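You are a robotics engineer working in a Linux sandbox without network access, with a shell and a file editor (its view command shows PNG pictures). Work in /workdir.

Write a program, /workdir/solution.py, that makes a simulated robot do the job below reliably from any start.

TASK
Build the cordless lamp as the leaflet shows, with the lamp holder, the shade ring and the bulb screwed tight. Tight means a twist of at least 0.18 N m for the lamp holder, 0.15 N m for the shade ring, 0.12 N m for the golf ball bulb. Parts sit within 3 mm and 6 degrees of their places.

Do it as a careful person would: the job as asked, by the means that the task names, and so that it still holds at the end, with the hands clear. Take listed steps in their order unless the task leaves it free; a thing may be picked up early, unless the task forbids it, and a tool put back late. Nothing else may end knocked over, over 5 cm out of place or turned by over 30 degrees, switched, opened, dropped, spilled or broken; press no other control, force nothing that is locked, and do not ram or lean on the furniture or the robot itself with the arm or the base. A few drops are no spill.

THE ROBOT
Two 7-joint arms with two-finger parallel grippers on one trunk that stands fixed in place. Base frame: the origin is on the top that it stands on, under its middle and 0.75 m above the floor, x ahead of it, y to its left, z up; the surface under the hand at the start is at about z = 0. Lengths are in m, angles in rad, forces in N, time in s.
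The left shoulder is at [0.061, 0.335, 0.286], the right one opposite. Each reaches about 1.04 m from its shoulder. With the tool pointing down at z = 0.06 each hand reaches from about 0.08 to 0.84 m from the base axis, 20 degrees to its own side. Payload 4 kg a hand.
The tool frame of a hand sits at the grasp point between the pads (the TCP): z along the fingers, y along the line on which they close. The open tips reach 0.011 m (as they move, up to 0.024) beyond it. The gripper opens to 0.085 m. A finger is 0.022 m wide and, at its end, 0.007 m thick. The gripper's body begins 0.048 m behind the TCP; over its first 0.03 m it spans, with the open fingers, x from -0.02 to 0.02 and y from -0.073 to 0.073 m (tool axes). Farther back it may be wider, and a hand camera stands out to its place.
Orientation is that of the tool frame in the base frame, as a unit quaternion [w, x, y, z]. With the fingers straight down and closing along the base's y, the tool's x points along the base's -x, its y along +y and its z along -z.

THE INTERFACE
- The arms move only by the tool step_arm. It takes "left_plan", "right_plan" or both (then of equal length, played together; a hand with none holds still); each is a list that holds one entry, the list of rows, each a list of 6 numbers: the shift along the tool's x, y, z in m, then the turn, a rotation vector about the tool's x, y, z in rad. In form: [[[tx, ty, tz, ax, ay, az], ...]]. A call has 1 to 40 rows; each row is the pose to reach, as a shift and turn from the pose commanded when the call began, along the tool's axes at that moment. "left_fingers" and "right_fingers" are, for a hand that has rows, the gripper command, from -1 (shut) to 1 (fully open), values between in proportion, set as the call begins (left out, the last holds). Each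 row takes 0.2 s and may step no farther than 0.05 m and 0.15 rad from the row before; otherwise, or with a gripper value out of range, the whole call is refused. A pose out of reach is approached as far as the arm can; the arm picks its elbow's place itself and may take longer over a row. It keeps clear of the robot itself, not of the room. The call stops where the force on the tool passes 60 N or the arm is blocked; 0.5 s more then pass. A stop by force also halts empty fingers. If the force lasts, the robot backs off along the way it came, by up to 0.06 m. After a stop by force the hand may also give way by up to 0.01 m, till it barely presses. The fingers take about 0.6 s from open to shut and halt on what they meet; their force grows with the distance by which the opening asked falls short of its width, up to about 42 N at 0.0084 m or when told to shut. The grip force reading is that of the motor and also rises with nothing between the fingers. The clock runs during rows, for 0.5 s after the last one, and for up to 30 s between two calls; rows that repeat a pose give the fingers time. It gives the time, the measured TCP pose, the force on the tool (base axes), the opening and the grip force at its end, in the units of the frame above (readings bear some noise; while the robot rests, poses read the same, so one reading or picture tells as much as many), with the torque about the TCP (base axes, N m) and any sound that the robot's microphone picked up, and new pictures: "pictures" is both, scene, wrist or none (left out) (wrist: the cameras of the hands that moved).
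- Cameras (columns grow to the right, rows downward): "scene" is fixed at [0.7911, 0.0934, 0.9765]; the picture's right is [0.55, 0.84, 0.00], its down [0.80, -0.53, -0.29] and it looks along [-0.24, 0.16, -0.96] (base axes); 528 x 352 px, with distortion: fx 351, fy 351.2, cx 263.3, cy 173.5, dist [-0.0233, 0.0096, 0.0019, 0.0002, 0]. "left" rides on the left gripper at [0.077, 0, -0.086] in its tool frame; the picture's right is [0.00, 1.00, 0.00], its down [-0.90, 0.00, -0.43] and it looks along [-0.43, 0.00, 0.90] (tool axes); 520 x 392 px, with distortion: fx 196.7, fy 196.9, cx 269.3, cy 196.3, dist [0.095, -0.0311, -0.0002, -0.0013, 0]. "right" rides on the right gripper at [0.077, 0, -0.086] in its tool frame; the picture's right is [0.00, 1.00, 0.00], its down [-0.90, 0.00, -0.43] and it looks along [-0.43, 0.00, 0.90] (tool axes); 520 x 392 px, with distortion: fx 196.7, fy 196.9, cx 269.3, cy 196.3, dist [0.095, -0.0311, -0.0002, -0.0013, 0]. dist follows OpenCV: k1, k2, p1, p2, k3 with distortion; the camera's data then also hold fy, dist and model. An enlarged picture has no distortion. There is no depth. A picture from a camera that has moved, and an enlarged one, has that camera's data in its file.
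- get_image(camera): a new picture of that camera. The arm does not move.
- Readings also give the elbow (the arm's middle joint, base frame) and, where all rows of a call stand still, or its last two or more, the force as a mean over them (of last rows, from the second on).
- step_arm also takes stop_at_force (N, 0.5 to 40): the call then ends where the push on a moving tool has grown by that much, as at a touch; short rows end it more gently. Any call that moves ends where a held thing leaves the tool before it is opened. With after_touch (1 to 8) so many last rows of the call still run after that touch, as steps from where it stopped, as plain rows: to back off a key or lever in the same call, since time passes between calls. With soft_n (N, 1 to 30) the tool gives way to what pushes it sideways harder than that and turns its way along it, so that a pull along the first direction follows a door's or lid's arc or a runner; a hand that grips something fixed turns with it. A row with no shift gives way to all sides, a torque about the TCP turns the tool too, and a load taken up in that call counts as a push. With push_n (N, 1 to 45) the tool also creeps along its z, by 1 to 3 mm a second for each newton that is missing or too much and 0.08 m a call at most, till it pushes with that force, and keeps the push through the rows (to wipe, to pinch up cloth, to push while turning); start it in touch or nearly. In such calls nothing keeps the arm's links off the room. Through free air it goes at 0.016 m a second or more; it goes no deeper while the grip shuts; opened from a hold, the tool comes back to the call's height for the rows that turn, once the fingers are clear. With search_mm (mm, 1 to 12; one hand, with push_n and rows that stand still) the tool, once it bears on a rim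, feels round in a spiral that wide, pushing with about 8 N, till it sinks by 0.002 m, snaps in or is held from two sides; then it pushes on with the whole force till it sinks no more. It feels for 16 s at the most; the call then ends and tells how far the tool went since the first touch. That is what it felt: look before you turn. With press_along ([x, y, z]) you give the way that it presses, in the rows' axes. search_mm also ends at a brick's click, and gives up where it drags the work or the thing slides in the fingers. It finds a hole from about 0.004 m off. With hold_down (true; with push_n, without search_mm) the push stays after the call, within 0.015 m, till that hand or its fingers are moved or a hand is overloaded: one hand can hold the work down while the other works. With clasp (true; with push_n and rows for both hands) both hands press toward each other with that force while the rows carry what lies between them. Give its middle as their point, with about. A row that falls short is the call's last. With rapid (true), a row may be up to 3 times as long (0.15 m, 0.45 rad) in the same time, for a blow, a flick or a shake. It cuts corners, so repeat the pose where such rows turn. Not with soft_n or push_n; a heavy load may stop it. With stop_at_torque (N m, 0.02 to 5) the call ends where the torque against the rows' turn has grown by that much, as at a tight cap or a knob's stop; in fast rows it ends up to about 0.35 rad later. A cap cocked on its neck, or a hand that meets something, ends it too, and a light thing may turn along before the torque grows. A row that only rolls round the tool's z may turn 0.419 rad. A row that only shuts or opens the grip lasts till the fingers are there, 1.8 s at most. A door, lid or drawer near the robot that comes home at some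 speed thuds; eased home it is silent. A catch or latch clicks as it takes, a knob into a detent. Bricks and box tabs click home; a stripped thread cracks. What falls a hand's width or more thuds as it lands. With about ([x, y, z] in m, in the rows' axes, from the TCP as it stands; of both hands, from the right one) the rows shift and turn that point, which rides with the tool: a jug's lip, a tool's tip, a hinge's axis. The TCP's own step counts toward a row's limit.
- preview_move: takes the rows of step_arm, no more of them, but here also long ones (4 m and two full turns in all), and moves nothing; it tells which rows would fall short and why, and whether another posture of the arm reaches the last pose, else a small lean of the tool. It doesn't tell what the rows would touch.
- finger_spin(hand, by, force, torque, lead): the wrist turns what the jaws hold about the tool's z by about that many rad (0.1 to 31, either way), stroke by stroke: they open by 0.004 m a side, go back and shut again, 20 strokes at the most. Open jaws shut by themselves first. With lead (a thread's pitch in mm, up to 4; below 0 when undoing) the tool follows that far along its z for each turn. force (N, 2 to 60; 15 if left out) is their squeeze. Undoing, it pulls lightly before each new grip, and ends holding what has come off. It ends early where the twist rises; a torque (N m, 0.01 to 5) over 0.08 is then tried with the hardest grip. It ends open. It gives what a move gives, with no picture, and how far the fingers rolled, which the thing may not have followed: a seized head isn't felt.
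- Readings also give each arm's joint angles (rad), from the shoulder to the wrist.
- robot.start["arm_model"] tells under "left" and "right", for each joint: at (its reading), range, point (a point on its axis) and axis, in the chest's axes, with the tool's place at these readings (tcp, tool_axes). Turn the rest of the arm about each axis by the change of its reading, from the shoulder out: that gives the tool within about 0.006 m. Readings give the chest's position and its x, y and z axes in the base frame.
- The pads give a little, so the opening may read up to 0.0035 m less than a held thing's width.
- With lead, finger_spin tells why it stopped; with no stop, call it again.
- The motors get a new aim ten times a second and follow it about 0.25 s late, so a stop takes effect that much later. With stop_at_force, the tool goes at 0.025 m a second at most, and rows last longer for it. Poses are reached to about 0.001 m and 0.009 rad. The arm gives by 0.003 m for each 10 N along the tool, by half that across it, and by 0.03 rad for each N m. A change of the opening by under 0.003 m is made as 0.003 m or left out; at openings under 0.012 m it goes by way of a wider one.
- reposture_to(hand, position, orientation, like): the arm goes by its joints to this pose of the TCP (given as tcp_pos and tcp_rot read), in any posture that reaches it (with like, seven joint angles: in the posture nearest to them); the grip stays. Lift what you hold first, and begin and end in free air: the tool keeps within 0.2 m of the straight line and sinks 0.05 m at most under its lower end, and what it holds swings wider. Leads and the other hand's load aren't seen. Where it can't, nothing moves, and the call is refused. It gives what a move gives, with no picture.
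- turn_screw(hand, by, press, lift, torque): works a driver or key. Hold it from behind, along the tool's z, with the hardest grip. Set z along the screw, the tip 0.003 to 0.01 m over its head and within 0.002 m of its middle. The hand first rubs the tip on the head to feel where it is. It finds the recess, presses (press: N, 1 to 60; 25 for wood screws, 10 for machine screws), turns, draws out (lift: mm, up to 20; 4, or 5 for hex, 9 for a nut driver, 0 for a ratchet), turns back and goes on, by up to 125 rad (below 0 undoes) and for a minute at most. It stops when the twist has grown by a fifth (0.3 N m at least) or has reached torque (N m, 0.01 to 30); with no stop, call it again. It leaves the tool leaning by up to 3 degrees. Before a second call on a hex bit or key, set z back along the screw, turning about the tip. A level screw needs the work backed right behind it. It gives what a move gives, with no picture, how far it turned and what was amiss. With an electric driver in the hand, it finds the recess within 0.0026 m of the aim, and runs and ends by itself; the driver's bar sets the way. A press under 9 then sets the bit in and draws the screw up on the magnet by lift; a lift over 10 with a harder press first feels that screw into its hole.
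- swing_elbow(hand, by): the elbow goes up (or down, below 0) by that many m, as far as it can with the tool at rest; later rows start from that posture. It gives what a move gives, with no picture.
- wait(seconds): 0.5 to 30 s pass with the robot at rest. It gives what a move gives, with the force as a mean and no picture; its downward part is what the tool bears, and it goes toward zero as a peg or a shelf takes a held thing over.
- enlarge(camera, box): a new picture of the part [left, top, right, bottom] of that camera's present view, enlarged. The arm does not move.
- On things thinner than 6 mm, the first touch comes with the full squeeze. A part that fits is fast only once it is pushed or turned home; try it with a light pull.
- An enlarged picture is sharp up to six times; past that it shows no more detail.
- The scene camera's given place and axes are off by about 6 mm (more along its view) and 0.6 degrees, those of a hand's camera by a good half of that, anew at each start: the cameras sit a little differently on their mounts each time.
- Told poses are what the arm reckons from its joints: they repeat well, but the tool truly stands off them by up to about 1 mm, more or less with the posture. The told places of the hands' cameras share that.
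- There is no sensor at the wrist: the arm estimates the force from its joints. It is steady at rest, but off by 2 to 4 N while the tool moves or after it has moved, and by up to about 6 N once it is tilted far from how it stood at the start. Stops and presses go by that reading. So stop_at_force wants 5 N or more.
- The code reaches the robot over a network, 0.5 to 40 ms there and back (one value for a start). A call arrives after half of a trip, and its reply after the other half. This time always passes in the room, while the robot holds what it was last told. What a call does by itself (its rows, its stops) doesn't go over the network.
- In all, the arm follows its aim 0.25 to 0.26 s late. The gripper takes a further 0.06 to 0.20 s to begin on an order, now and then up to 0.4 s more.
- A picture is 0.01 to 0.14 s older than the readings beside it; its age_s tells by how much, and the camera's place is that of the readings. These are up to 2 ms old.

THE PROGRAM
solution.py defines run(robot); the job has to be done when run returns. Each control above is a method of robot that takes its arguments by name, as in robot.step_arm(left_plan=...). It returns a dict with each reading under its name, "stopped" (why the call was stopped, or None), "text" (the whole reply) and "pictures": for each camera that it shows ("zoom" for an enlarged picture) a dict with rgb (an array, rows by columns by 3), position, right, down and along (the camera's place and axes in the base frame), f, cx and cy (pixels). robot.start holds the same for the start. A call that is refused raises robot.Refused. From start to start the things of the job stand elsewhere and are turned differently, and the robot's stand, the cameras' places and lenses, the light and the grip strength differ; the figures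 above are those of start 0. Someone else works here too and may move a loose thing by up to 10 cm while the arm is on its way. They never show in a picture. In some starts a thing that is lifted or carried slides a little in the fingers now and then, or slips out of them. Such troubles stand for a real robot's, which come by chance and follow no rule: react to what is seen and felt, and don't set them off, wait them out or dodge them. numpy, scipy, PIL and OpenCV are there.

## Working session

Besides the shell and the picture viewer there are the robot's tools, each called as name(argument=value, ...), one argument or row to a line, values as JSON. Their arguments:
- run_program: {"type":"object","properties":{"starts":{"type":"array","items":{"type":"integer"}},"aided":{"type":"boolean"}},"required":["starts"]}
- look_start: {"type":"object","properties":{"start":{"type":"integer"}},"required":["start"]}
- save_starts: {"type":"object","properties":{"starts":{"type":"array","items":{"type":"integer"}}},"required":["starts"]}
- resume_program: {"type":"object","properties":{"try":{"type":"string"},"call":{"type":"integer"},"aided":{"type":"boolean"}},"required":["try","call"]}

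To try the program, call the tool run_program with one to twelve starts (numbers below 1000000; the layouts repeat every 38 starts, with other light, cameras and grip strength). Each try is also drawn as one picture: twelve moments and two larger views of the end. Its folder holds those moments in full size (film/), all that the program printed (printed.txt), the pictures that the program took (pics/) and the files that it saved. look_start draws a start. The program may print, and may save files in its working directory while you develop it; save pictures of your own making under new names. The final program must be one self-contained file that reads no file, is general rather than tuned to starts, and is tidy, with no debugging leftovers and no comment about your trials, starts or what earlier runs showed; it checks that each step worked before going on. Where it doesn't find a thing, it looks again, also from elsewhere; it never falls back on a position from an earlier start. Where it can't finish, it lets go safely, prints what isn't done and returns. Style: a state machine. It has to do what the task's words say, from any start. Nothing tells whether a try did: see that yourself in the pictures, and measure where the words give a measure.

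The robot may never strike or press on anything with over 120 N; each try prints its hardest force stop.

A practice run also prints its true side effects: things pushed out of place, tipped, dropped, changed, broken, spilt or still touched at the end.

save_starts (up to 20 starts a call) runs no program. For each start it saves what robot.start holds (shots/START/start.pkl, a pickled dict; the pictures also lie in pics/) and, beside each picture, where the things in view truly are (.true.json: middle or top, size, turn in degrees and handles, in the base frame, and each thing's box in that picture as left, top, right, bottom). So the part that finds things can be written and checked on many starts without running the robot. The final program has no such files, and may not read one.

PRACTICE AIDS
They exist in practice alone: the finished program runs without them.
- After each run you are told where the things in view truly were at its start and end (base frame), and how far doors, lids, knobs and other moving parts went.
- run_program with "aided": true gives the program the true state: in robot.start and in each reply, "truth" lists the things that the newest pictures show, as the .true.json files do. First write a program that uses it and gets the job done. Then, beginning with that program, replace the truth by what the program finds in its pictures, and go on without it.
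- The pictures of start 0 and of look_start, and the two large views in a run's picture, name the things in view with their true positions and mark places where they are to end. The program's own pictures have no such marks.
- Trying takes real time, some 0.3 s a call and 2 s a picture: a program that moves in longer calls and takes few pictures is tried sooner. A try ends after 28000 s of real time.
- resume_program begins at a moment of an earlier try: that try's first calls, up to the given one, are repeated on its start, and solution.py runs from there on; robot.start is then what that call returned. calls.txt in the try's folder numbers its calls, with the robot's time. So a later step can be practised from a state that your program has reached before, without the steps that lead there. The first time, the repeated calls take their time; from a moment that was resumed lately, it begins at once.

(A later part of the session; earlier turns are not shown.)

```bash
cd /workdir && cat src/p3.py
```

```text
def mount_error(sightings):
    """How a hand's camera really sits, from its rays to marks on the lamp's axis.

    sightings: (camera frame as told, the mark as found by it, its true height).
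    Also gives the foot of the axis. Stray sightings are left out; None if too few agree.
    """
    def misses(x):
        error = Pose(x[:3], turn(x[3:6]))
        sideways = []
        for told, mark, height in sightings:
            seen, expected = told.to_local(mark), (told @ error).to_local(level(x[6:], height))
            sideways.append(expected[:2] - seen[:2] * expected[2] / seen[2])
        return np.r_[np.ravel(sideways) / 0.0004, x[:3] / 0.003, x[3:6] / 0.005]

    while len(sightings) >= 6:
        best = least_squares(misses, np.r_[np.zeros(6), sightings[0][1][:2]], loss="soft_l1", x_scale=0.001)
        worst = abs(best.fun[:-6]).argmax()
        if abs(best.fun[worst]) < 3:
            return Pose(best.x[:3], turn(best.x[3:6])), level(best.x[6:], 0.0)
        sightings = sightings[:worst // 2] + sightings[worst // 2 + 1:]
    return None


# ------------------------------------------------------------ keeping clear

def tip_reach(width):
    """How far the finger tips stand beyond the TCP at this opening."""
    return -0.03315 + math.sqrt(0.05715 ** 2 - (width / 2 - 0.0062) ** 2)


def block(x, y, z, step, radius):
    """Spheres (x, y, z, radius) that fill a box; all given in mm."""
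    stops = [np.linspace(a, b, 1 + math.ceil((b - a) / step)) for a, b in (x, y, z)]
    return np.stack(np.meshgrid(*stops, radius), -1).reshape(-1, 4) / 1000


@lru_cache
def hand_shape(width):
    """Spheres that cover the hand, in the tool frame. Those of the finger ends have no radius."""
    half, tip = width * 500, tip_reach(width) * 1000
    finger = np.vstack([
        block((-11, 11), (half, half + 7), (tip - 38, tip), 7, 0),
        block((-11, 11), (half + 13.5, half + 13.5), (tip - 38, tip - 6.5), 7, 0),
        block((-13, 13), (half + 1, half + 31), (tip - 57, tip - 38), 10, 2),
        block((-18, 18), (42, max(64, half + 30)), (-93, tip - 57), 14, 4)])
    palm = block((-18, 18), (-38, 38), (-98, -50), 12, 4)
    motor = block((-53, -33), (-15, 15), (-126, -89), 13, 5)
    camera = block((-8, 8), (-10, 10), (-22, -4), 5, 5)
    camera[:, :3] = camera[:, :3] @ turn([0.0, -0.44, 0.0]).T + [0.076, 0.0, -0.0935]
    bracket = block((30, 70), (-10, 10), (-135, -120), 14, 7)
    module = block((36, 74), (-46, 46), (-167, -148), 16, 8)
    wrist = block((0, 0), (0, 0), (-310, -150), 27, 52)
    return np.vstack([finger, finger * [1, -1, 1, 1], palm, motor, camera, bracket, module, wrist,
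                      block((-24, 24), (-24, 24), (-120, -120), 24, 15)])


def load_shape(held):
    """Spheres that cover a held thing, in the tool frame."""
    points = np.vstack([held.kind.cloud * [share, share, 1] for share in (1.0, 0.66, 0.33)])
    return np.column_stack([held.pose.to_base(points), np.zeros(len(points))])


def columns(thing):
    """Upright tubes (x, y, inner radius, outer radius, top) that cover a thing."""
    if thing.kind is SHADE:
        return [(*thing.middle[:2], 0.0777, SHADE.radius, thing.cloud()[:, 2].max()),
                (*thing.middle[:2], -1.0, SHADE.radius, thing.at(0.0355)[2])]
    lean = math.hypot(*thing.axis[:2])
    rims = [(thing.at(h / 1000), r / 1000) for piece in thing.kind.pieces
            for r, h in piece.profile[::-1][::1 + len(piece.profile) // 8]]
    if lean < 0.02 and len(rims) <= 4:
        return [(*thing.middle[:2], -1.0, thing.kind.radius, max(at[2] for at, _ in rims))]
    return [(*at[:2], -1.0, radius, at[2] + radius * lean) for at, radius in rims]


class Terrain:
    """What lies below the hand: table, trays, and high ground wherever neither has been seen."""
    CELL = 0.0025
    CORNER = np.array([-0.25, -1.15])
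    SHAPE = (560, 920)
    WALLS = 0.3     # farther than this from table and robot, anything may stand
    HIGH = 0.275    # the leaflet and the seats round the table stay below this
    LOOSE = 0.1     # and so do loose parts below this
    FLOOR, RIM = 0.005, 0.015
    WOOD, TRAY, VAGUE = 1, 2, 3

    def __init__(self, own):
        """own: places that the robot takes up at rest."""
        self.labels = np.zeros(self.SHAPE, np.uint8)
        self.places = np.dstack([*(np.indices(self.SHAPE) * self.CELL + self.CORNER[:, None, None]),
                                 np.full(self.SHAPE, 0.01)])
        self.table, self.trays, self.scanned = np.zeros((3, *self.SHAPE), bool)
        self.pending = np.ones(self.SHAPE, bool)
        self.own = union([self.within(place, 0.07) for place in own], self.SHAPE)
        self.layers = [(self.HIGH, np.full(self.SHAPE, -1.0))]

    def cells(self, points):
        index = np.rint((points[..., :2] - self.CORNER) / self.CELL).astype(int)
        return tuple(np.moveaxis(np.clip(index, 0, np.array(self.SHAPE) - 1), -1, 0))

    def paint(self, view, things, sharp):
        """Enters what a view shows of table and trays. Only a sharp view overrules earlier ones."""
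        shown = np.select([covered(view, things, 0.004), view.green, view.wood],
                          [0, self.TRAY if sharp else self.VAGUE, self.WOOD])
        pixels = view.project(self.places)
        seen = view.holds(pixels) & (unit(view.frame.p - self.places)[..., 2] > 0.55)
        column, row = pixels[seen].round().astype(int).T
        new, old = shown[row, column], self.labels[seen]
        self.labels[seen] = np.where((old == 0) | (new > 0) & sharp, new, old)
        if sharp:
            inner = widen(seen, -0.03 / self.CELL)
            self.scanned |= inner
            self.pending &= ~inner
            for thing in things:
                self.labels[self.within(thing.middle, thing.kind.radius + 0.005) & (self.labels == 0)] = self.VAGUE
        self.rebuild()

    def within(self, spot, radius):
        return np.hypot(self.places[..., 0] - spot[0], self.places[..., 1] - spot[1]) < radius

    def next_pending(self, thorough):
        """The spot round which most still wants a look: of the trays' surroundings, or of all the table."""
        wanted = self.pending & self.table & (self.layers[0][1] > 0.01)
        if not thorough:
            wanted &= widen(widen(self.labels >= self.TRAY, -0.02 / self.CELL), 0.09 / self.CELL)
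        weight = cv2.GaussianBlur(wanted[::4, ::4].astype(np.float32), (0, 0), 9)
        if weight.max() < (0.03 if thorough else 0.07):
            return None
        spot = self.places[::4, ::4][np.unravel_index(weight.argmax(), weight.shape)]
        self.pending &= ~self.within(spot, 0.1)
        return spot

    def rebuild(self):
        def grown(mask, by):
            return widen(mask, by / self.CELL)

        def distance(mask):
            return np.clip((depth(~mask) - depth(mask)) * self.CELL, -1.0, 1.0)

        solid = grown(grown(grown(self.labels > 0, 0.008), -0.028), 0.02)
        pieces = blobs(solid, 1)
        if not pieces:
            return
        self.table = hull_of(pieces[0])
        self.trays = grown(trays_of((self.labels == self.TRAY) & self.table, self.CELL), 0.003)
        strange = grown(grown(~(self.trays | (self.labels > 0) & self.table), -0.035), 0.04)
        standing = strange & grown(self.table, -0.025)
        high = strange & (grown(standing, 0.1) | ~grown(self.table, 0.06))
        room = grown(hull_of(self.table | self.own), self.WALLS)
        self.layers = [(self.HIGH, distance(high)), (self.LOOSE, distance(~self.scanned)),
                       (self.RIM, distance(self.trays & ~grown(self.trays, -0.008))),
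                       (self.FLOOR, distance(self.trays)), (np.inf, distance(~room))]

    def height(self, spot):
        """Of the surface that a thing stands on there."""
        return self.FLOOR if self.trays[self.cells(spot)] else 0.0

    def gaps(self, spheres, tubes=()):
        """Room round each sphere, up to 0.04. Heights are known better than places, and count twice."""
        x, y, z, radius = spheres.reshape(-1, 4).T
        bottom = z - radius
        gap = np.minimum(2 * bottom, 0.04)
        cells = self.cells(spheres.reshape(-1, 4))
        for top, distance in self.layers:
            gap = np.minimum(gap, np.maximum(distance[cells] - radius, 2 * (bottom - top)))
        for u, v, inner, outer, top in tubes:
            near = np.flatnonzero((bottom < top + 0.02) & (abs(x - u) < outer + 0.1))
            off = np.hypot(x[near] - u, y[near] - v)
            aside = np.maximum(off - outer, inner - off) - radius[near]
            gap[near] = np.minimum(gap[near], np.maximum(aside, 2 * (bottom[near] - top)))
        return gap.reshape(spheres.shape[:-1])


@dataclass(frozen=True)
class Grip:
    """A way to hold a part: the tool's pose in the part's frame, the width between the pads, and a cost."""
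    pose: Pose
    width: float
    cost: float = 0.0

    @property
    def tilt(self):
        """How far the tool leans from the part's axis; positive with the camera toward the part's top."""
        return math.atan2(self.pose.R[2, 0], -self.pose.R[2, 2])

    @property
    def passable(self):
        """Whether it leaves a bulb's cap free for the other hand."""
        return self.width == BULB.width and abs(self.tilt) < 1.85


# How far the finger tips pass the held spot, how far that lies above the part's waist, and the cost.
HOLDS = ((0.009, 0.0, 0.0), (0.009, 0.003, 0.4), (0.005, 0.0, 0.6),
         (0.005, 0.02, 1.2), (0.005, -0.007, 1.2), (0.002, 0.0, 2.5))


def grips(kind, tilt):
    """The grips that take a part with the tool leaning so far from its axis, the firmest first."""
    axes = tool_axes(0.0, tilt)
    along, across = abs(math.cos(tilt)) + 1e-6, abs(math.sin(tilt)) + 1e-6
    if kind is SHADE:
        places = ((0.0, 0.0789), (0.0, -0.0789))
    else:
        places = ((0.0, 0.0),) + ((0.007, 0.0), (-0.007, 0.0)) * (across < 0.1)
    for (x, y), (inset, lift, cost) in product(places, HOLDS):
        lowest = inset * along + 0.011 * across + 0.002
        highest = kind.ledge + min(inset / along, 0.011 / across)
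        if lowest <= highest:
            spot = np.array([x, y, np.clip(max(kind.waist, lowest) + lift, lowest, highest)])
            yield Grip(Pose(spot - axes[:, 2] * (tip_reach(kind.width) - inset), axes), kind.width, cost + 200 * abs(x))


def end_grips(kind):
    """The grips that take a lying part by its two ends."""
    for x, (inset, cost), way in product((0.0, 0.005, -0.005), ((0.009, 1.0), (0.005, 1.3)), (1, -1)):
        axes = tool_axes(0.0, math.pi / 2) @ turn(UP * way * math.pi / 2)
        spot = UP * kind.height / 2 - axes @ [x, 0.0, tip_reach(kind.height) - inset]
        yield Grip(Pose(spot, axes), kind.height, cost + 200 * abs(x))


@dataclass
class Grasp:
    """A tool pose at a part, the width held, the opening to come and go with, and how good it is."""
    pose: Pose = None
    width: float = 0.0
    opening: float = 0.0
    merit: float = -np.inf

    def __bool__(self):
        return bool(self.merit > -np.inf)


class Planner:
    """Chooses grasps and ways for one arm that keep clear of the terrain and of the given tubes."""
    TILTS = np.radians([way * tilt for tilt in (0, 15, 30, 40, 50, 62, 75, 90, 105, 120, 135) for way in (1, -1)][1:])
    HOVER = 0.055

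    def __init__(self, chain, terrain, tubes):
        self.chain, self.terrain, self.tubes = chain, terrain, tubes

    def hand_gaps(self, p, R, shape):
        centres = p[:, None] + shape[:, :3] @ R.transpose(0, 2, 1)
        return self.terrain.gaps(np.dstack([centres, np.tile(shape[:, 3], (len(p), 1))]), self.tubes)

    def forearm_gap(self, q):
        points = self.chain.forward(q)[2]
        shares = np.linspace(0.15, 1.0, 6)[:, None]
        centres = points[:, 5, None] + shares * (points[:, 3] - points[:, 5])[:, None]
        return self.terrain.gaps(np.dstack([centres, np.full(centres.shape[:2], 0.06)])).min(1)

    def rate(self, poses, widths, rise):
        """Merits of tool poses that are entered from so much above; -inf where that can't be done."""
        merit = np.full(len(poses), -np.inf)
        p, R = np.array([pose.p for pose in poses]), np.array([pose.R for pose in poses])
        shape = np.vstack([hand_shape(width) for width in widths])
        gaps = self.hand_gaps(p, R, shape)
        free = np.flatnonzero(gaps.min(1) > 0.002)
        if len(free):
            low, low_margin = self.chain.solve([poses[i] for i in free])
            high, high_margin = self.chain.solve([poses[i].shifted(UP * rise) for i in free])
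            margin = np.minimum(low_margin, high_margin)
            sound = (margin > 0.12) & (abs(high - low).max(1) < 0.5 + 3 * rise) & (self.forearm_gap(low) > 0.02)
            beside = gaps[free][:, shape[:, 3] > 0].min(1)
            merit[free] = np.where(sound, np.minimum(gaps[free].min(1) / 0.004, 1.0) + 0.7 * beside / 0.04
                                   + np.minimum(margin / 0.6, 1.0), -np.inf)
        return merit

    def best(self, pose, grip, spare, rise, ways=24):
        """The best tool pose with this grip, tried in so many ways round the axis of a part's pose."""
        poses = [pose @ spun(2 * math.pi * i / ways) @ grip.pose for i in range(ways)]
        poses = [pose for pose in poses if pose.R[2, 2] < -0.15]
        if not poses:
            return Grasp()
        merits = self.rate(poses, (grip.width + 0.006, grip.width + spare), rise)
        return Grasp(poses[merits.argmax()], grip.width, grip.width + spare, merits.max() - grip.cost)

    def placement(self, seat, grip, rise):
        """The best way to bring a part to its seat. The shade's spokes keep to the seat's."""
        return self.best(seat.pose, grip, 0.008, rise, 3 if seat.kind is SHADE else 24)

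    def grasp(self, thing, favourites, onward):
        """The best grasp. favourites: the best tilts of the tool; onward: a grip's merit for what follows."""
        kind, best, lying = thing.kind, Grasp(), abs(thing.axis[2]) < 0.7
        ends = [thing] + [posed(kind, thing.middle, -thing.axis)] * int(lying and kind.two_way)
        families = [(3 * abs(tilt - np.array(favourites)).min(), list(grips(kind, tilt))) for tilt in self.TILTS]
        if lying and kind.height < FULL_OPEN - 0.02:
            families.append((0.0, list(end_grips(kind))))
        for cost, family in sorted(families, key=lambda family: family[0]):
            extra = onward(family[0]) - min(cost, 3.0) if family else -np.inf
            for grip, (spare, tight), end in product(family, ((0.016, 0.0), (0.008, 0.5)), ends):
                if extra - grip.cost - tight + 2.7 > best.merit:
                    grasp = self.best(end.pose, grip, 0.028 if kind is SHADE else spare, self.HOVER)
                    grasp.merit += extra - tight
                    best = max(best, grasp, key=lambda grasp: grasp.merit)
        return best

    def viewpoint(self, mount, point, distance, slants):
        """A tool pose whose camera looks at a point from so far, at the first slant that can be reached."""
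        outward = bearing(point - self.chain.shoulder)
        poses = []
        for slant, aside in product(slants, (0.0, 0.8, -0.8, 1.6, -1.6)):
            axes = tool_axes(outward + aside, slant + 0.14)
            poses.append(Pose(point - tool_axes(outward + aside, slant)[:, 2] * distance - axes @ mount.p, axes))
        room = self.hand_gaps(np.array([pose.p for pose in poses]), np.array([pose.R for pose in poses]),
                              hand_shape(FULL_OPEN)).min(1)
        sound = np.flatnonzero((self.chain.solve(poses)[1] > 0.2) & (room > 0.03))
        return poses[sound[0]] if len(sound) else None

    def free_spots(self, kind, near):
        """Places on the table with room for a part and the fingers, the handiest first."""
        terrain = self.terrain
        spots = terrain.places[::16, ::16][widen(terrain.table, -0.06 / terrain.CELL)[::16, ::16]]
        spots = np.array([level(spot, terrain.height(spot)) for spot in spots])
        radius = max(kind.radius, kind.height / 2) + 0.025
        room = terrain.gaps(np.column_stack([spots + UP * (radius + 0.003), np.full(len(spots), radius)]), self.tubes)
        return sorted(spots[room > 0.002], key=lambda spot: abs(span(spot, self.chain.shoulder) - 0.52)
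                      + 0.3 * span(spot, near) + 0.1 * (spot[2] < terrain.FLOOR))

    def route(self, start, q, goal, shape, room):
        """Tool poses from start to goal: up, across by the joints, and down. None if there is no way."""
        rises = (0.0, 0.03, 0.07, 0.12, 0.18, 0.25, 0.33)
        tops = [start.shifted(UP * rise) for rise in rises]
        firsts, misses = self.chain.refine(np.tile(q, (len(rises), 1)), np.array([top.p for top in tops]),
                                           np.array([top.R for top in tops]), 12, 0.0)
        ends = [goal.shifted(UP * rise) for rise in rises]
        lasts, margins = self.chain.solve(ends)
        ups = self.stages(tops, (misses < 0.002) & (self.chain.margin(firsts) > -0.05), shape, room)
        downs = self.stages(ends, margins > 0.05, shape, room)
        for i, j, arch in sorted(product(ups, downs, (0.0, 0.25, 0.5)),
                                 key=lambda way: rises[way[0]] + rises[way[1]] + way[2]):
            share = np.linspace(0, 1, 3 + int(abs(lasts[j] - firsts[i]).max() / 0.03 + 40 * arch))[:, None]
            path = firsts[i] + share * (lasts[j] - firsts[i])
            path += arch * np.sin(math.pi * share) * [0, -1, 0, 0, 0, 0.5, 0]
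            p, R = self.chain.forward(path)[:2]
            if (self.chain.margin(path[1:]).min() > -0.05 and self.forearm_gap(path).min() > 0.02
                    and self.hand_gaps(p, R, shape).min() > room):
                rows = np.maximum(np.linalg.norm(np.diff(p, axis=0), axis=1) / 0.032,
                                  np.linalg.norm(rotvec(R[1:] @ R[:-1].transpose(0, 2, 1)), axis=1) / 0.105)
                marks = np.flatnonzero(np.diff(np.floor(np.cumsum(rows)))) + 1
                return [tops[i]] * 2 + [Pose(p[k], R[k]) for k in marks] + [ends[j]] * 2 + [goal]
        return None

    def stages(self, poses, reachable, shape, room):
        """Those of a rising row of poses that can be reached and leave room to move sideways."""
        gaps = self.hand_gaps(np.array([pose.p for pose in poses]), np.array([pose.R for pose in poses]), shape)
        return np.flatnonzero(np.cumprod(reachable) * (gaps.min(1) > room))
```

```bash
cd /workdir && cat src/p2.py
```

```text
# ------------------------------------------------------------------- parts

def circle(radius, height, count=48):
    """Points of a circle round a part's axis; radius and height in mm."""
    angles = np.arange(count) * 2 * math.pi / count
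    return np.stack([radius * np.cos(angles), radius * np.sin(angles), np.full(count, height)], 1) / 1000


@dataclass(frozen=True)
class Piece:
    """A convex solid of revolution, in mm.

    profile: (radius, height) pairs; outline: how far its silhouette can be trusted;
    creases: (radius, height, outward and upward part of the face's normal, trust).
    """
    profile: tuple
    outline: float
    creases: tuple = ()

    @cached_property
    def cloud(self):
        return np.vstack([circle(r, h) for r, h in self.profile])


@dataclass(frozen=True, eq=False)
class Kind:
    """A kind of part. Lengths in m; heights count from its lower end."""
    name: str
    pieces: tuple
    width: float = 0.0     # where the pads take it
    waist: float = 0.0     # the best height for the pads' middle
    ledge: float = 0.0     # the pads have to reach down to here
    tones: tuple = ()      # ranges of its dim and its middling brightness, relative to the table's
    two_way: bool = False  # fits either way up
    contrast: float = 1.0  # how well its edges show from afar

    @cached_property
    def height(self):
        return max(h for piece in self.pieces for _, h in piece.profile) / 1000

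    @cached_property
    def radius(self):
        return max(r for piece in self.pieces for r, _ in piece.profile) / 1000

    @cached_property
    def cloud(self):
        return np.vstack([piece.cloud[::3] for piece in self.pieces])


def both_ends(height, *creases):
    """Creases (radius, depth under the end face, trust) at the upper and the lower end."""
    return tuple((r, height * (1 + way) / 2 - way * sunk, 0, way, trust)
                 for way in (1, -1) for r, sunk, trust in creases)


def ball(name, diameter, height):
    radius, half = diameter / 2, height / 2
    steps = np.linspace(-1, 1, 21) * math.asin(half / radius)
    profile = tuple((radius * math.cos(a), half + radius * math.sin(a)) for a in steps)
    return Kind(name, (Piece(profile, 1.0, both_ends(height, (5.75, 0.5, 1.0))),),
                diameter / 1000, half / 1000, half / 1000 - 0.004, ((0.8, 1.2), (1.05, 1.32)), True)


def tube(name, diameter, height):
    radius = diameter / 2
    profile = ((radius - 0.7, 0), (radius, 0.7), (radius, height - 0.7), (radius - 0.7, height))
    ends = both_ends(height, (radius - 0.7, 0, 0.5), (radius, 0.7, 0.7), (6.7, 0, 0.7), (5.75, 1, 1.0))
    return Kind(name, (Piece(profile, 0.25, ends),),
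                diameter / 1000, height / 2000, height / 1000 - 0.006, ((0.0, 0.85), (0.3, 2.0)), True)


COLLAR = Kind("foot collar", (Piece(((20, 0), (20, 9), (12, 18)), 0.25, (
    (20, 9, 0.75, 0.66, 0.7), (12, 18, 0, 1, 1.0), (20, 0, 0, -1, 1.0),
    *both_ends(18, (6.7, 0, 0.7), (5.75, 1, 1.0)))),), 0.040, 0.005, 0.005, ((0.2, 0.75), (0.5, 1.5)))
LARGE_BALL = ball("large ball", 56, 52)
MEDIUM_BALL = ball("medium ball", 48, 43)
SMALL_BALL = ball("small ball", 40, 34)
BALLS = (LARGE_BALL, MEDIUM_BALL, SMALL_BALL)
SPACER = tube("spacer", 24, 12)
SLEEVE = tube("neck sleeve", 19, 24)
HOLDER = Kind("lamp holder", (
    Piece(((11, 0), (11, 14)), 0.7, ((11, 0, 0, -1, 0.5), (5.4, 0, 0, -1, 1.0))),
    Piece(((15.5, 14), (17.7, 19), (17.7, 36)), 1.0),
    Piece(((13.2, 36), (13.2, 56), (12.5, 58)), 0.3, ((12.5, 58, 0, 1, 1.0), (7.4, 57.4, 0, 1, 1.0)))),
    0.035, 0.028, 0.029, ((0.3, 1.1), (1.1, 2.0)))
HOLDER_TOP = Kind("holder's top", (
    Piece(((13.2, 0), (13.2, 2), (12.5, 4)), 0.3, ((12.5, 4, 0, 1, 1.0), (7.4, 3.4, 0, 1, 1.0))),))
RING = Kind("shade ring", (Piece(((19.5, 0), (20.2, 1), (20.2, 14), (19.5, 15)), 1.0, both_ends(
    15, (19.5, 0, 0.7), (14.4, 0, 0.5), (13.3, 1.2, 1.0))),),
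    0.040, 0.013, 0.009, ((0.0, 0.45), (0.15, 0.8)), True, 0.8)
BULB = Kind("bulb", (
    Piece(((5.5, 0), (6.6, 1.5), (6.6, 14)), 0.7),
    Piece(((10.5, 14), (17.5, 25), (17.5, 36), (14.7, 44), (8, 49), (2, 50)), 1.0)),
    0.035, 0.031, 0.028, ((0.95, 2.0), (1.47, 2.2)))
SHADE = Kind("shade", (Piece(((80, 0), (80, 90)), 0.1, (
    (80, 90, 0, 1, 0.5), (77.7, 90, 0, 1, 0.5), (23.5, 35, 0, 1, 1.0), (14.1, 35, 0, 1, 1.0))),),
    0.002, 0.070, 0.068)
BASE = Kind("lamp base", (Piece(((50, 0), (50, 11)), 0.0), Piece(((59, 11), (58.7, 16), (52, 20)), 1.0)))
HUB = 0.0235        # radius of the shade's hub
CAP_WIDTH = 0.0132  # of the bulb
PEG_HEIGHT = 0.024
ROD = Kind("rod", (Piece(((5, 0), (5, 208)), 1.0),))
TOUCH_DOT = Kind("touch dot", (Piece(((8, 0), (8, 6)), 1.0),))
ROD_TIP = Kind("rod tip", (Piece(((5, 0), (5, 9), (3.9, 10)), 0.7, ((3.9, 10, 0, 1, 1.0),)),))


@dataclass
class Thing:
    """A part and where it is: the origin is on its axis at its lower end, z is its axis."""
    kind: Kind
    pose: Pose
    score: float = 0.0

    @property
    def axis(self):
        return self.pose.R[:, 2]

    @property
    def middle(self):
        return self.at(self.kind.height / 2)

    def at(self, height):
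        return self.pose.p + self.axis * height

    def cloud(self):
        return self.pose.to_base(self.kind.cloud)


def posed(kind, middle, axis=UP):
    """A thing with its middle and its axis given; the y of its frame is level."""
    axes = turn(UP * bearing(axis)) @ turn([0.0, angle_between(UP, axis), 0.0])
    return Thing(kind, Pose(middle - axes[:, 2] * kind.height / 2, axes))


# ------------------------------------------------------------------ seeing

def camera_frame(picture):
    axes = np.column_stack([picture["right"], picture["down"], picture["along"]])
    return Pose(np.array(picture["position"]), Rotation.from_matrix(axes).as_matrix())


class View:
    """A picture with its camera."""
    TINTS = np.array([[-0.2, -0.14], [0.26, -0.285]])  # of tray and table: red and blue over green, as logarithms

    def __init__(self, picture, frame):
        self.rgb, self.frame = picture["rgb"], frame
        self.focal = np.array([picture["f"], picture.get("fy", picture["f"])])
        self.centre = np.array([picture["cx"], picture["cy"]])
        self.dist = np.array(picture.get("dist", np.zeros(5)), float)
        self.size = np.array(self.rgb.shape[1::-1])
        image = cv2.GaussianBlur(self.rgb.astype(np.float32), (0, 0), 0.9)
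        self.light = image.mean(2)
        tint = np.log((image[..., ::2] + 4) / (image[..., 1:2] + 4))
        casts = (tint[self.light > 60][::7, None] - self.TINTS).reshape(-1, 2)
        casts = casts[abs(casts).max(1) < 0.13]
        red, blue = np.moveaxis(tint - (np.median(casts, 0) if len(casts) > 500 else 0.0), 2, 0)
        self.wood = (red > 0.13) & (red - blue > 0.31) & (self.light > 45)
        self.green = (red < -0.11) & (red > -0.42) & (blue < -0.045) & (self.light > 25)
        self.grey = ~self.green & (red - blue < 0.17) & (red > -0.2)
        self.blurred = {}
        toned = np.sqrt(image + 4)
        self.gx, self.gy = (cv2.Sobel(toned, -1, dx, 1 - dx, scale=0.125) for dx in (1, 0))
        xx, yy, xy = ((a * b).sum(2) for a, b in ((self.gx, self.gx), (self.gy, self.gy), (self.gx, self.gy)))
        self.grain = max(float(np.sqrt(np.percentile(xx + yy, 30))), 0.02)
        self.flow = np.dstack([xx - yy, 2 * xy]) / (xx + yy + (4 * self.grain) ** 2)[..., None]

    def project(self, points):
        local = self.frame.to_local(points)
        flat = np.clip(local[..., :2] / np.maximum(local[..., 2:], 1e-3), -2.0, 2.0)
        if self.dist.any():
            k1, k2, p1, p2, k3 = self.dist
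            x, y = flat[..., 0], flat[..., 1]
            rr = np.minimum(x * x + y * y, 3.0)
            gain = 1 + rr * (k1 + rr * (k2 + rr * k3))
            flat = np.stack([x * gain + 2 * p1 * x * y + p2 * (rr + 2 * x * x),
                             y * gain + p1 * (rr + 2 * y * y) + 2 * p2 * x * y], -1)
        return flat * self.focal + self.centre

    def rays(self, pixels):
        flat = (np.reshape(pixels, (-1, 1, 2)) - self.centre) / self.focal
        flat = cv2.undistortPoints(flat, np.eye(3), self.dist).reshape(-1, 2)
        return unit(np.column_stack([flat, np.ones(len(flat))])) @ self.frame.R.T

    def on_level(self, pixels, height):
        """Where the rays of these pixels meet a level plane."""
        rays = self.rays(pixels)
        return self.frame.p + rays * ((height - self.frame.p[2]) / np.minimum(rays[:, 2:], -1e-3))

    def reduced(self, factor):
        """The same view with fewer pixels, and so with less grain."""
        rgb = cv2.resize(self.rgb, None, fx=factor, fy=factor, interpolation=cv2.INTER_AREA)
        (f, fy), (cx, cy) = self.focal * factor, (self.centre + 0.5) * factor - 0.5
        return View(dict(rgb=rgb, f=f, fy=fy, cx=cx, cy=cy, dist=self.dist), self.frame)

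    def soft_flow(self, blur):
        """Edge directions, blurred by about so many pixels."""
        blur = round(blur * 2) / 2
        if blur not in self.blurred:
            self.blurred[blur] = cv2.GaussianBlur(self.flow, (0, 0), blur)
        return self.blurred[blur]

    def holds(self, pixels, border=2):
        return ((pixels > border) & (pixels < self.size - 1 - border)).all(-1)

    def pixel_size(self, point):
        return self.frame.to_local(point)[2] / self.focal[0]

    def silhouette(self, thing, grow=0):
        mask = np.zeros(self.rgb.shape[:2], np.uint8)
        for piece in thing.kind.pieces:
            pixels = self.project(thing.pose.to_base(piece.cloud))
            cv2.fillConvexPoly(mask, cv2.convexHull(pixels.round().astype(np.int32)), 1)
        return widen(mask, grow)


def depth(mask):
    """Distance of each pixel from the outside of a mask."""
    return cv2.distanceTransform(mask.astype(np.uint8), cv2.DIST_L2, cv2.DIST_MASK_PRECISE)


def widen(mask, by):
    """Grows a mask by so many pixels, or shrinks it."""
    return depth(mask == 0) <= by if by >= 0 else depth(mask) > -by


def sample(image, pixels):
    pixels = pixels.astype(np.float32)
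    return cv2.remap(image, pixels[..., 0], pixels[..., 1], cv2.INTER_LINEAR)


def edges_of(thing, view, spacing=3.0):
    """Points on the visible edges of a thing, their normals in the picture, and their trust."""
    eye = thing.pose.to_local(view.frame.p)
    pieces = sorted(thing.kind.pieces, key=lambda piece: abs(np.mean(piece.profile, 0)[1] / 1000 - eye[2]))
    found, covers = [], []
    for piece in pieces:
        pixels = view.project(thing.pose.to_base(piece.cloud))
        hull = cv2.convexHull(pixels.astype(np.float32), returnPoints=False)[:, 0]
        loops = [(piece.cloud[hull], None, piece.outline)]
        loops += [(circle(r, h), (out, up), trust) for r, h, out, up, trust in piece.creases]
        for loop, face, trust in loops:
            loop = np.vstack([loop, loop[:1]])
            path = view.project(thing.pose.to_base(loop))
            run = np.r_[0, np.cumsum(np.linalg.norm(np.diff(path, axis=0), axis=1))]
            count = int(np.clip(run[-1] / spacing, 8, 90))
            stops = (np.arange(count) + 0.5) * run[-1] / count
            points = np.column_stack([np.interp(stops, run, c) for c in loop.T])
            at = view.project(thing.pose.to_base(points))
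            along = np.column_stack([np.interp(stops + 1, run, c, period=run[-1])
                                     - np.interp(stops - 1, run, c, period=run[-1]) for c in path.T])
            seen = np.ones(count, bool)
            if face:
                normal = unit(points * [1, 1, 0]) * face[0] + UP * face[1]
                seen &= (normal * unit(eye - points)).sum(1) > 0.15
            for cover in covers:
                side, to = np.roll(cover, -1, 0) - cover, at[:, None] - cover
                inward = unit(side)[:, 0] * to[..., 1] - unit(side)[:, 1] * to[..., 0]
                seen &= inward.min(1) < -1.0
            found.append(np.column_stack([thing.pose.to_base(points), unit(along[:, ::-1] * [1, -1]),
                                          np.full(count, trust)])[seen])
        covers.append(pixels[hull])
    found = np.vstack(found)
    return found[:, :3], found[:, 3:5], found[:, 5]


def agreement(flow, pixels, normals, trust):
    """How well the picture's edges run along the given ones: about 1 at best, 0 by chance."""
    doubled = np.column_stack([normals[:, 0] ** 2 - normals[:, 1] ** 2, 2 * normals[:, 0] * normals[:, 1]])
    met = sample(flow, pixels.reshape(-1, len(normals), 2))
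    return (met * doubled).sum(2) @ trust / trust.sum()


def slide(thing, view, reach):
    """Slides a thing across the view, up to reach, to where its edges agree best with the picture."""
    points, normals, trust = edges_of(thing, view, 4.0)
    extent = reach / view.pixel_size(thing.middle)
    step = max(1.0, extent / 20)
    grid = np.arange(-extent, extent + step, step)
    shifts = np.stack(np.meshgrid(grid, grid), -1).reshape(-1, 2)
    scores = agreement(view.soft_flow(0.7 * step), view.project(points) + shifts[:, None], normals, trust)
    middle = view.project(thing.middle)
    start, end = view.rays([middle, middle + shifts[scores.argmax()]])
    if start[2] < -0.6:
        start, end = start / -start[2], end / -end[2]
    distance = np.linalg.norm(thing.middle - view.frame.p) / np.linalg.norm(start)
    return Thing(thing.kind, thing.pose.shifted((end - start) * distance), float(scores.max()))


def fit(thing, view, rise=0.0005, lean=0.003, reach=0.002):
    """Pulls a thing's edges onto the picture's. rise and lean: how far its height and axis may give."""
    kind, prior = thing.kind, thing
    size = view.pixel_size(thing.middle)
    give = np.array([1.0, 1.0, rise, lean, lean, lean])
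    for share in (1.0, 1.0, 0.7, 0.5, 0.35, 0.25, 0.25):
        points, normals, trust = edges_of(thing, view)
        pixels = view.project(points)
        window = max(2.0, share * reach / size)
        offsets = np.linspace(-window, window, 2 * math.ceil(window * 2) + 1)
        line = pixels[:, None] + normals[:, None] * offsets[:, None]
        slope = np.linalg.norm(sample(view.gx, line) * normals[:, :1, None]
                               + sample(view.gy, line) * normals[:, 1:, None], axis=2)
        peaks = (slope > np.roll(slope, 1, 1)) & (slope >= np.roll(slope, -1, 1))
        peaks[:, [0, -1]] = False
        merit = peaks * slope * np.exp(-(offsets / window) ** 2)
        best = merit.argmax(1)
        strength = (slope * peaks)[np.arange(len(best)), best]
        miss = offsets[best]
        weight = trust * view.holds(pixels) * strength ** 2 / (strength ** 2 + (4 * view.grain) ** 2)
        moves = np.hstack([np.tile(np.eye(3), (len(points), 1, 1)),
                           np.cross(np.eye(3), (points - thing.middle)[:, None])])
        J = ((view.project(points[:, None] + 1e-5 * moves) - pixels[:, None]) * normals[:, None]).sum(2) / 1e-5
        drift = np.r_[thing.middle - prior.middle, np.cross(prior.axis, thing.axis)]
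        noise = max(1.5, 0.0006 / size)
        change = np.zeros(6)
        for _ in range(4):
            w = weight / (1 + ((miss - J @ change) / (0.4 * window)) ** 2) / noise ** 2
            change = np.linalg.solve((J.T * w) @ J + np.diag(give ** -2), (J.T * w) @ miss - drift / give ** 2)
        thing = posed(kind, thing.middle + change[:3], turn(change[3:]) @ thing.axis)
    points, normals, trust = edges_of(thing, view)
    thing.score = float(agreement(view.flow, view.project(points), normals, trust)[0])
    return thing


def around(count, lean):
    """Directions that lean so far from the vertical, all round."""
    return [turn(UP * 2 * math.pi * i / count) @ [math.sin(lean), 0.0, math.cos(lean)] for i in range(count)]


def resting(kind, spot, axis):
    """A thing with its middle over spot and its lowest point at spot's height."""
    thing = posed(kind, spot, axis)
    return Thing(kind, thing.pose.shifted(UP * (spot[2] - thing.cloud()[:, 2].min())))


def stances(kind, toppled):
    """The axes to try for a part. A ball's is left to its bore."""
    if not toppled or kind in (SHADE, BASE, *BALLS):
        return [UP]
    if kind.two_way:
        return [UP] + around(24, math.pi / 2)[:12] + around(8, 0.4) + around(12, 0.8)
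    return [UP, -UP] + around(24, math.pi / 2)


def bulb_stances(view, pixel):
    """The axes to try for a bulb with its globe at this pixel: if it lies, its grey cap sticks out."""
    ways = np.array(around(72, math.pi / 2))
    globe = level(view.on_level(pixel, BULB.radius + 0.003)[0], 0.016)

    def grey(places):
        points = np.stack([globe - (out * ways + aside * np.cross(UP, ways)) / 1000 for out, aside in places])
        return sample(view.grey.astype(np.float32), view.project(points)).mean(0)

    signs = grey(product((23, 25, 27), (-3, 0, 3))) - grey([*product((24, 29), (-11, 11)), (37, -4), (37, 4)])
    if signs.max() < 0.6:
        return [UP]
    return [unit(way + UP * rise) for rise in (0.0, 0.5) for way in ways[signs > signs.max() - 0.2]]


def bore_signs(ball, view, axes):
    """How clearly a bore along each of these axes shows through the glass, by its two rims and its sides."""
    eye, half = unit(view.frame.p - ball.middle), ball.kind.height / 2 - 0.0005
    view = view.reduced(min(view.pixel_size(ball.middle) / 0.0004, 1.0))
    size = view.pixel_size(ball.middle)
    axes = axes * np.where(axes @ eye < 0, -1, 1)[:, None]
    across = unit(np.cross(axes, eye))
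    frames = np.stack([across, np.cross(axes, across), axes], 1)
    rim = circle(5.75, 0, 20)
    rims = np.vstack([rim + UP * half, rim - UP * half])
    sides = (rim[::10, None] + UP * np.arange(-half, half, 0.0018)[:, None]).reshape(-1, 3)
    points = np.vstack([rims, sides]) @ frames
    steps = np.vstack([unit(np.cross(UP, rims)), np.tile(UP, (len(sides), 1))]) @ frames * size
    pixels = view.project(ball.middle + points)
    x, y = np.moveaxis(view.project(ball.middle + points + steps) - pixels, 2, 0)
    doubled = np.dstack([y * y - x * x, -2 * x * y]) / (np.hypot(x, y)[..., None] + 1e-6)
    met = (sample(view.soft_flow(max(0.0005 / size, 0.5)), pixels) * doubled).sum(2)
    inside = np.linalg.norm(np.cross(points, eye), axis=2) < ball.kind.radius - 0.003
    return (met * inside) @ np.where(np.arange(met.shape[1]) < len(rim), 1.0, 0.7) / len(rim)


def bored(ball, view, rise):
    """The ball as it is, or fitted anew if its bore shows much more clearly along another axis."""
    axes = np.vstack([circle(math.sin(lean), math.cos(lean), math.ceil(130 * math.sin(lean)))
                      for lean in np.linspace(0.02, 1.55, 33)]) * 1000
    signs = bore_signs(ball, view, axes)
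    if signs.max() < max(1.6 * signs[abs(axes @ ball.axis) > 0.98].max(), 0.3):
        return ball
    fits = [fit(posed(ball.kind, ball.middle, axis), view, rise, 0.2) for axis in axes[signs.argsort()[:-100:-9]]]
    return max(fits, key=lambda ball: ball.score + 0.5 * bore_signs(ball, view, ball.axis[None])[0])


def best_fit(guesses, view, reach, rise, lean, lead=0.04):
    """Fits the first guess and the likeliest others, which have to beat its score by lead."""
    first, *others = (slide(guess, view, reach) for guess in guesses)
    best = fit(first, view, rise, lean)
    bar = best.score + lead
    for guess in sorted(others, key=lambda thing: -thing.score)[:3]:
        guess = fit(guess, view, rise, max(lean, 0.2))
        if guess.score > bar:
            best, bar = guess, guess.score
    return bored(best, view, rise) if best.kind in BALLS and best.score > 0.3 else best


def ground_of(view, size):
    """Pixels of table and tray; small islands of wood, such as pegs, are left out."""
    return view.green | union(blobs(view.wood, (0.03 / size) ** 2), view.wood.shape)


def plausible(thing, view, ground):
    """From 0 to 1: the thing stands free on table or tray, and has the tones of its kind."""
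    kind, size = thing.kind, view.pixel_size(thing.middle)
    if kind is SHADE:
        return 1.0
    inside = view.silhouette(thing)
    halo = widen(inside, 0.006 / size) & ~widen(inside, 0.002 / size)
    inside = widen(inside, -0.002 / size)
    if not inside.any() or not (halo & ground).any():
        return 0.0
    value = min(1.0, 0.35 + 0.8 * ground[halo].mean())
    light = view.light[inside]
    table = np.median((view.light / np.where(view.green, 0.67, 1.0))[ground])
    for tone, (low, high) in zip(np.percentile(light, [10, 50]), kind.tones):
        excess = max(min(low * table, 240) - tone, tone - high * table, 0) / table
        value *= math.exp(-(excess / 0.2) ** 2)
    return value * min(1.0, view.grey[inside].mean() / 0.35)


def spots(other, size):
    """Middles and half widths of the blobs of a mask."""
    other = widen(widen(other, 0.003 / size), -0.003 / size)
    other = ~union(blobs(~other, (0.034 / size) ** 2), other.shape)
    deep = cv2.GaussianBlur(depth(np.pad(other, 1))[1:-1, 1:-1], (0, 0), 1.0) * size
    peaks = (deep == cv2.dilate(deep, np.ones((9, 9)))) & (deep > 0.0033) & (deep < 0.075)
    found = []
    for y, x in sorted(zip(*np.nonzero(peaks)), key=lambda at: -deep[at]):
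        if all(np.hypot(x - u, y - v) * size > max(half, 0.012) for (u, v), half in found):
            found.append(((x, y), deep[y, x]))
    return found


def hull_of(mask):
    hull = np.zeros(mask.shape, np.uint8)
    if mask.any():
        cv2.fillConvexPoly(hull, cv2.convexHull(cv2.findNonZero(mask.astype(np.uint8))), 1)
    return hull > 0


def blobs(mask, least):
    """The connected pieces of a mask that have at least so many pixels, largest first."""
    count, labels, stats, _ = cv2.connectedComponentsWithStats(mask.astype(np.uint8), connectivity=4)
    areas = stats[:, cv2.CC_STAT_AREA]
    return [labels == i for i in sorted(range(1, count), key=lambda i: -areas[i]) if areas[i] >= least]


def trays_of(green, size):
    """Fills in the trays from those of their pixels that show."""
    return union([hull_of(piece) for piece in blobs(widen(green, -0.002 / size), (0.06 / size) ** 2)], green.shape)


def union(masks, shape):
    return np.any([np.zeros(shape, bool), *masks], 0)


def covered(view, things, margin):
    """The pixels that these things take up."""
    return union([view.silhouette(thing, margin / view.pixel_size(thing.middle)) for thing in things],
                 view.light.shape)


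def identify(view, ground, pixel, kinds, toppled):
    """A thing of each of these kinds that fits the blob at a pixel."""
    found = []
    for kind in kinds:
        spot = level(view.on_level(pixel, 0.003 + min(kind.height / 2, 0.035))[0], 0.003)
        axes = bulb_stances(view, pixel) if kind is BULB else stances(kind, toppled)
        thing = best_fit([resting(kind, spot, axis) for axis in axes], view, 0.014, 0.002, 0.03)
        thing.score /= kind.contrast
        if thing.score > 0.45 and view.holds(view.project(thing.middle), 0.01 / view.pixel_size(spot)):
            thing.score *= plausible(thing, view, ground)
            found.append(thing)
    return found


def recognise(view, kinds, known=(), toppled=False):
    """The things of these kinds that a view from above shows beside the known ones, likeliest first."""
    size = view.pixel_size(view.on_level(view.size / 2, 0.02)[0])
    ground = ground_of(view, size)
    table = widen(hull_of(widen(ground, -0.012 / size)), 0.04 / size)
    radii = {kind: HUB if kind is SHADE else kind.radius for kind in kinds}
    found, kept = [], []
    for pixel, half in spots(table & ~ground & ~covered(view, known, 0.004), size):
        sized = [kind for kind in kinds if 0.5 * min(radii[kind], kind.height) < half < 1.35 * radii[kind] + 0.004]
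        things = identify(view, ground, pixel, sized, False)
        if toppled and not any(thing.score > 0.7 for thing in things):
            things = identify(view, ground, pixel, sized, True)
        found += [thing for thing in things if thing.score > 0.45]
    for thing in apart(sorted(found, key=lambda thing: -thing.score)):
        column, row = view.project(thing.middle).round().astype(int)
        if not covered(view, kept, 0.003)[row, column]:
            kept.append(thing)
    return kept


def clutter(view, known):
    """Pegs and whatever else stands on the trays beside the known things."""
    size = view.pixel_size(view.on_level(view.size / 2, 0.02)[0])
    hidden = covered(view, known, 0.002)
    trays = trays_of(view.green & ~hidden, size)
    return [posed(tube("peg", 2000 * half + 2, PEG_HEIGHT * 1000), view.on_level(pixel, PEG_HEIGHT / 2)[0])
            for pixel, half in spots(trays & ~view.green & ~hidden, size)]


def overlap(a, b):
    return span(a.middle, b.middle) < 0.75 * (a.kind.radius + b.kind.radius)


def apart(things):
    """Drops each thing that would stand inside an earlier one."""
    kept = []
    for thing in things:
        if not any(overlap(thing, other) for other in kept):
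            kept.append(thing)
    return kept


def darkest_dot(view, base):
    """Brightness against its surroundings, and offset, of the touch dot on the base's near half."""
    offsets = circle(39, 0, 180)
    offsets = offsets[offsets @ (view.frame.p - base.middle) > 0]
    places = (base.at(BASE.height) + offsets)[:, None]
    dot = sample(view.light, view.project(places + circle(4.5, 0, 12))).mean(1)
    beside = np.percentile(sample(view.light, view.project(places + circle(9, 0, 16))), 15, axis=1)
    best = (dot / (beside + 1)).argmin()
    return float(dot[best] / (beside[best] + 1)), offsets[best]


def spoked(shade, view):
    """The shade with the x of its frame along one of its three spokes."""
    cone = np.array([circle(radius, np.interp(radius, (23, 78), (34, 2)), 360) for radius in range(30, 70, 2)])
    pixels = view.project(shade.pose.to_base(cone))
    tone = np.sqrt(sample(view.light, pixels))
    ridge = np.maximum((tone - np.roll(tone, 4, 1)) * (tone - np.roll(tone, -4, 1)), 0) ** 0.5
    votes = np.median(ridge * view.holds(pixels), 0).reshape(3, 120).sum(0)
    votes = votes + np.roll(votes, 1) + np.roll(votes, -1)
    return Thing(SHADE, shade.pose @ spun(math.radians(votes.argmax())), shade.score)
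```

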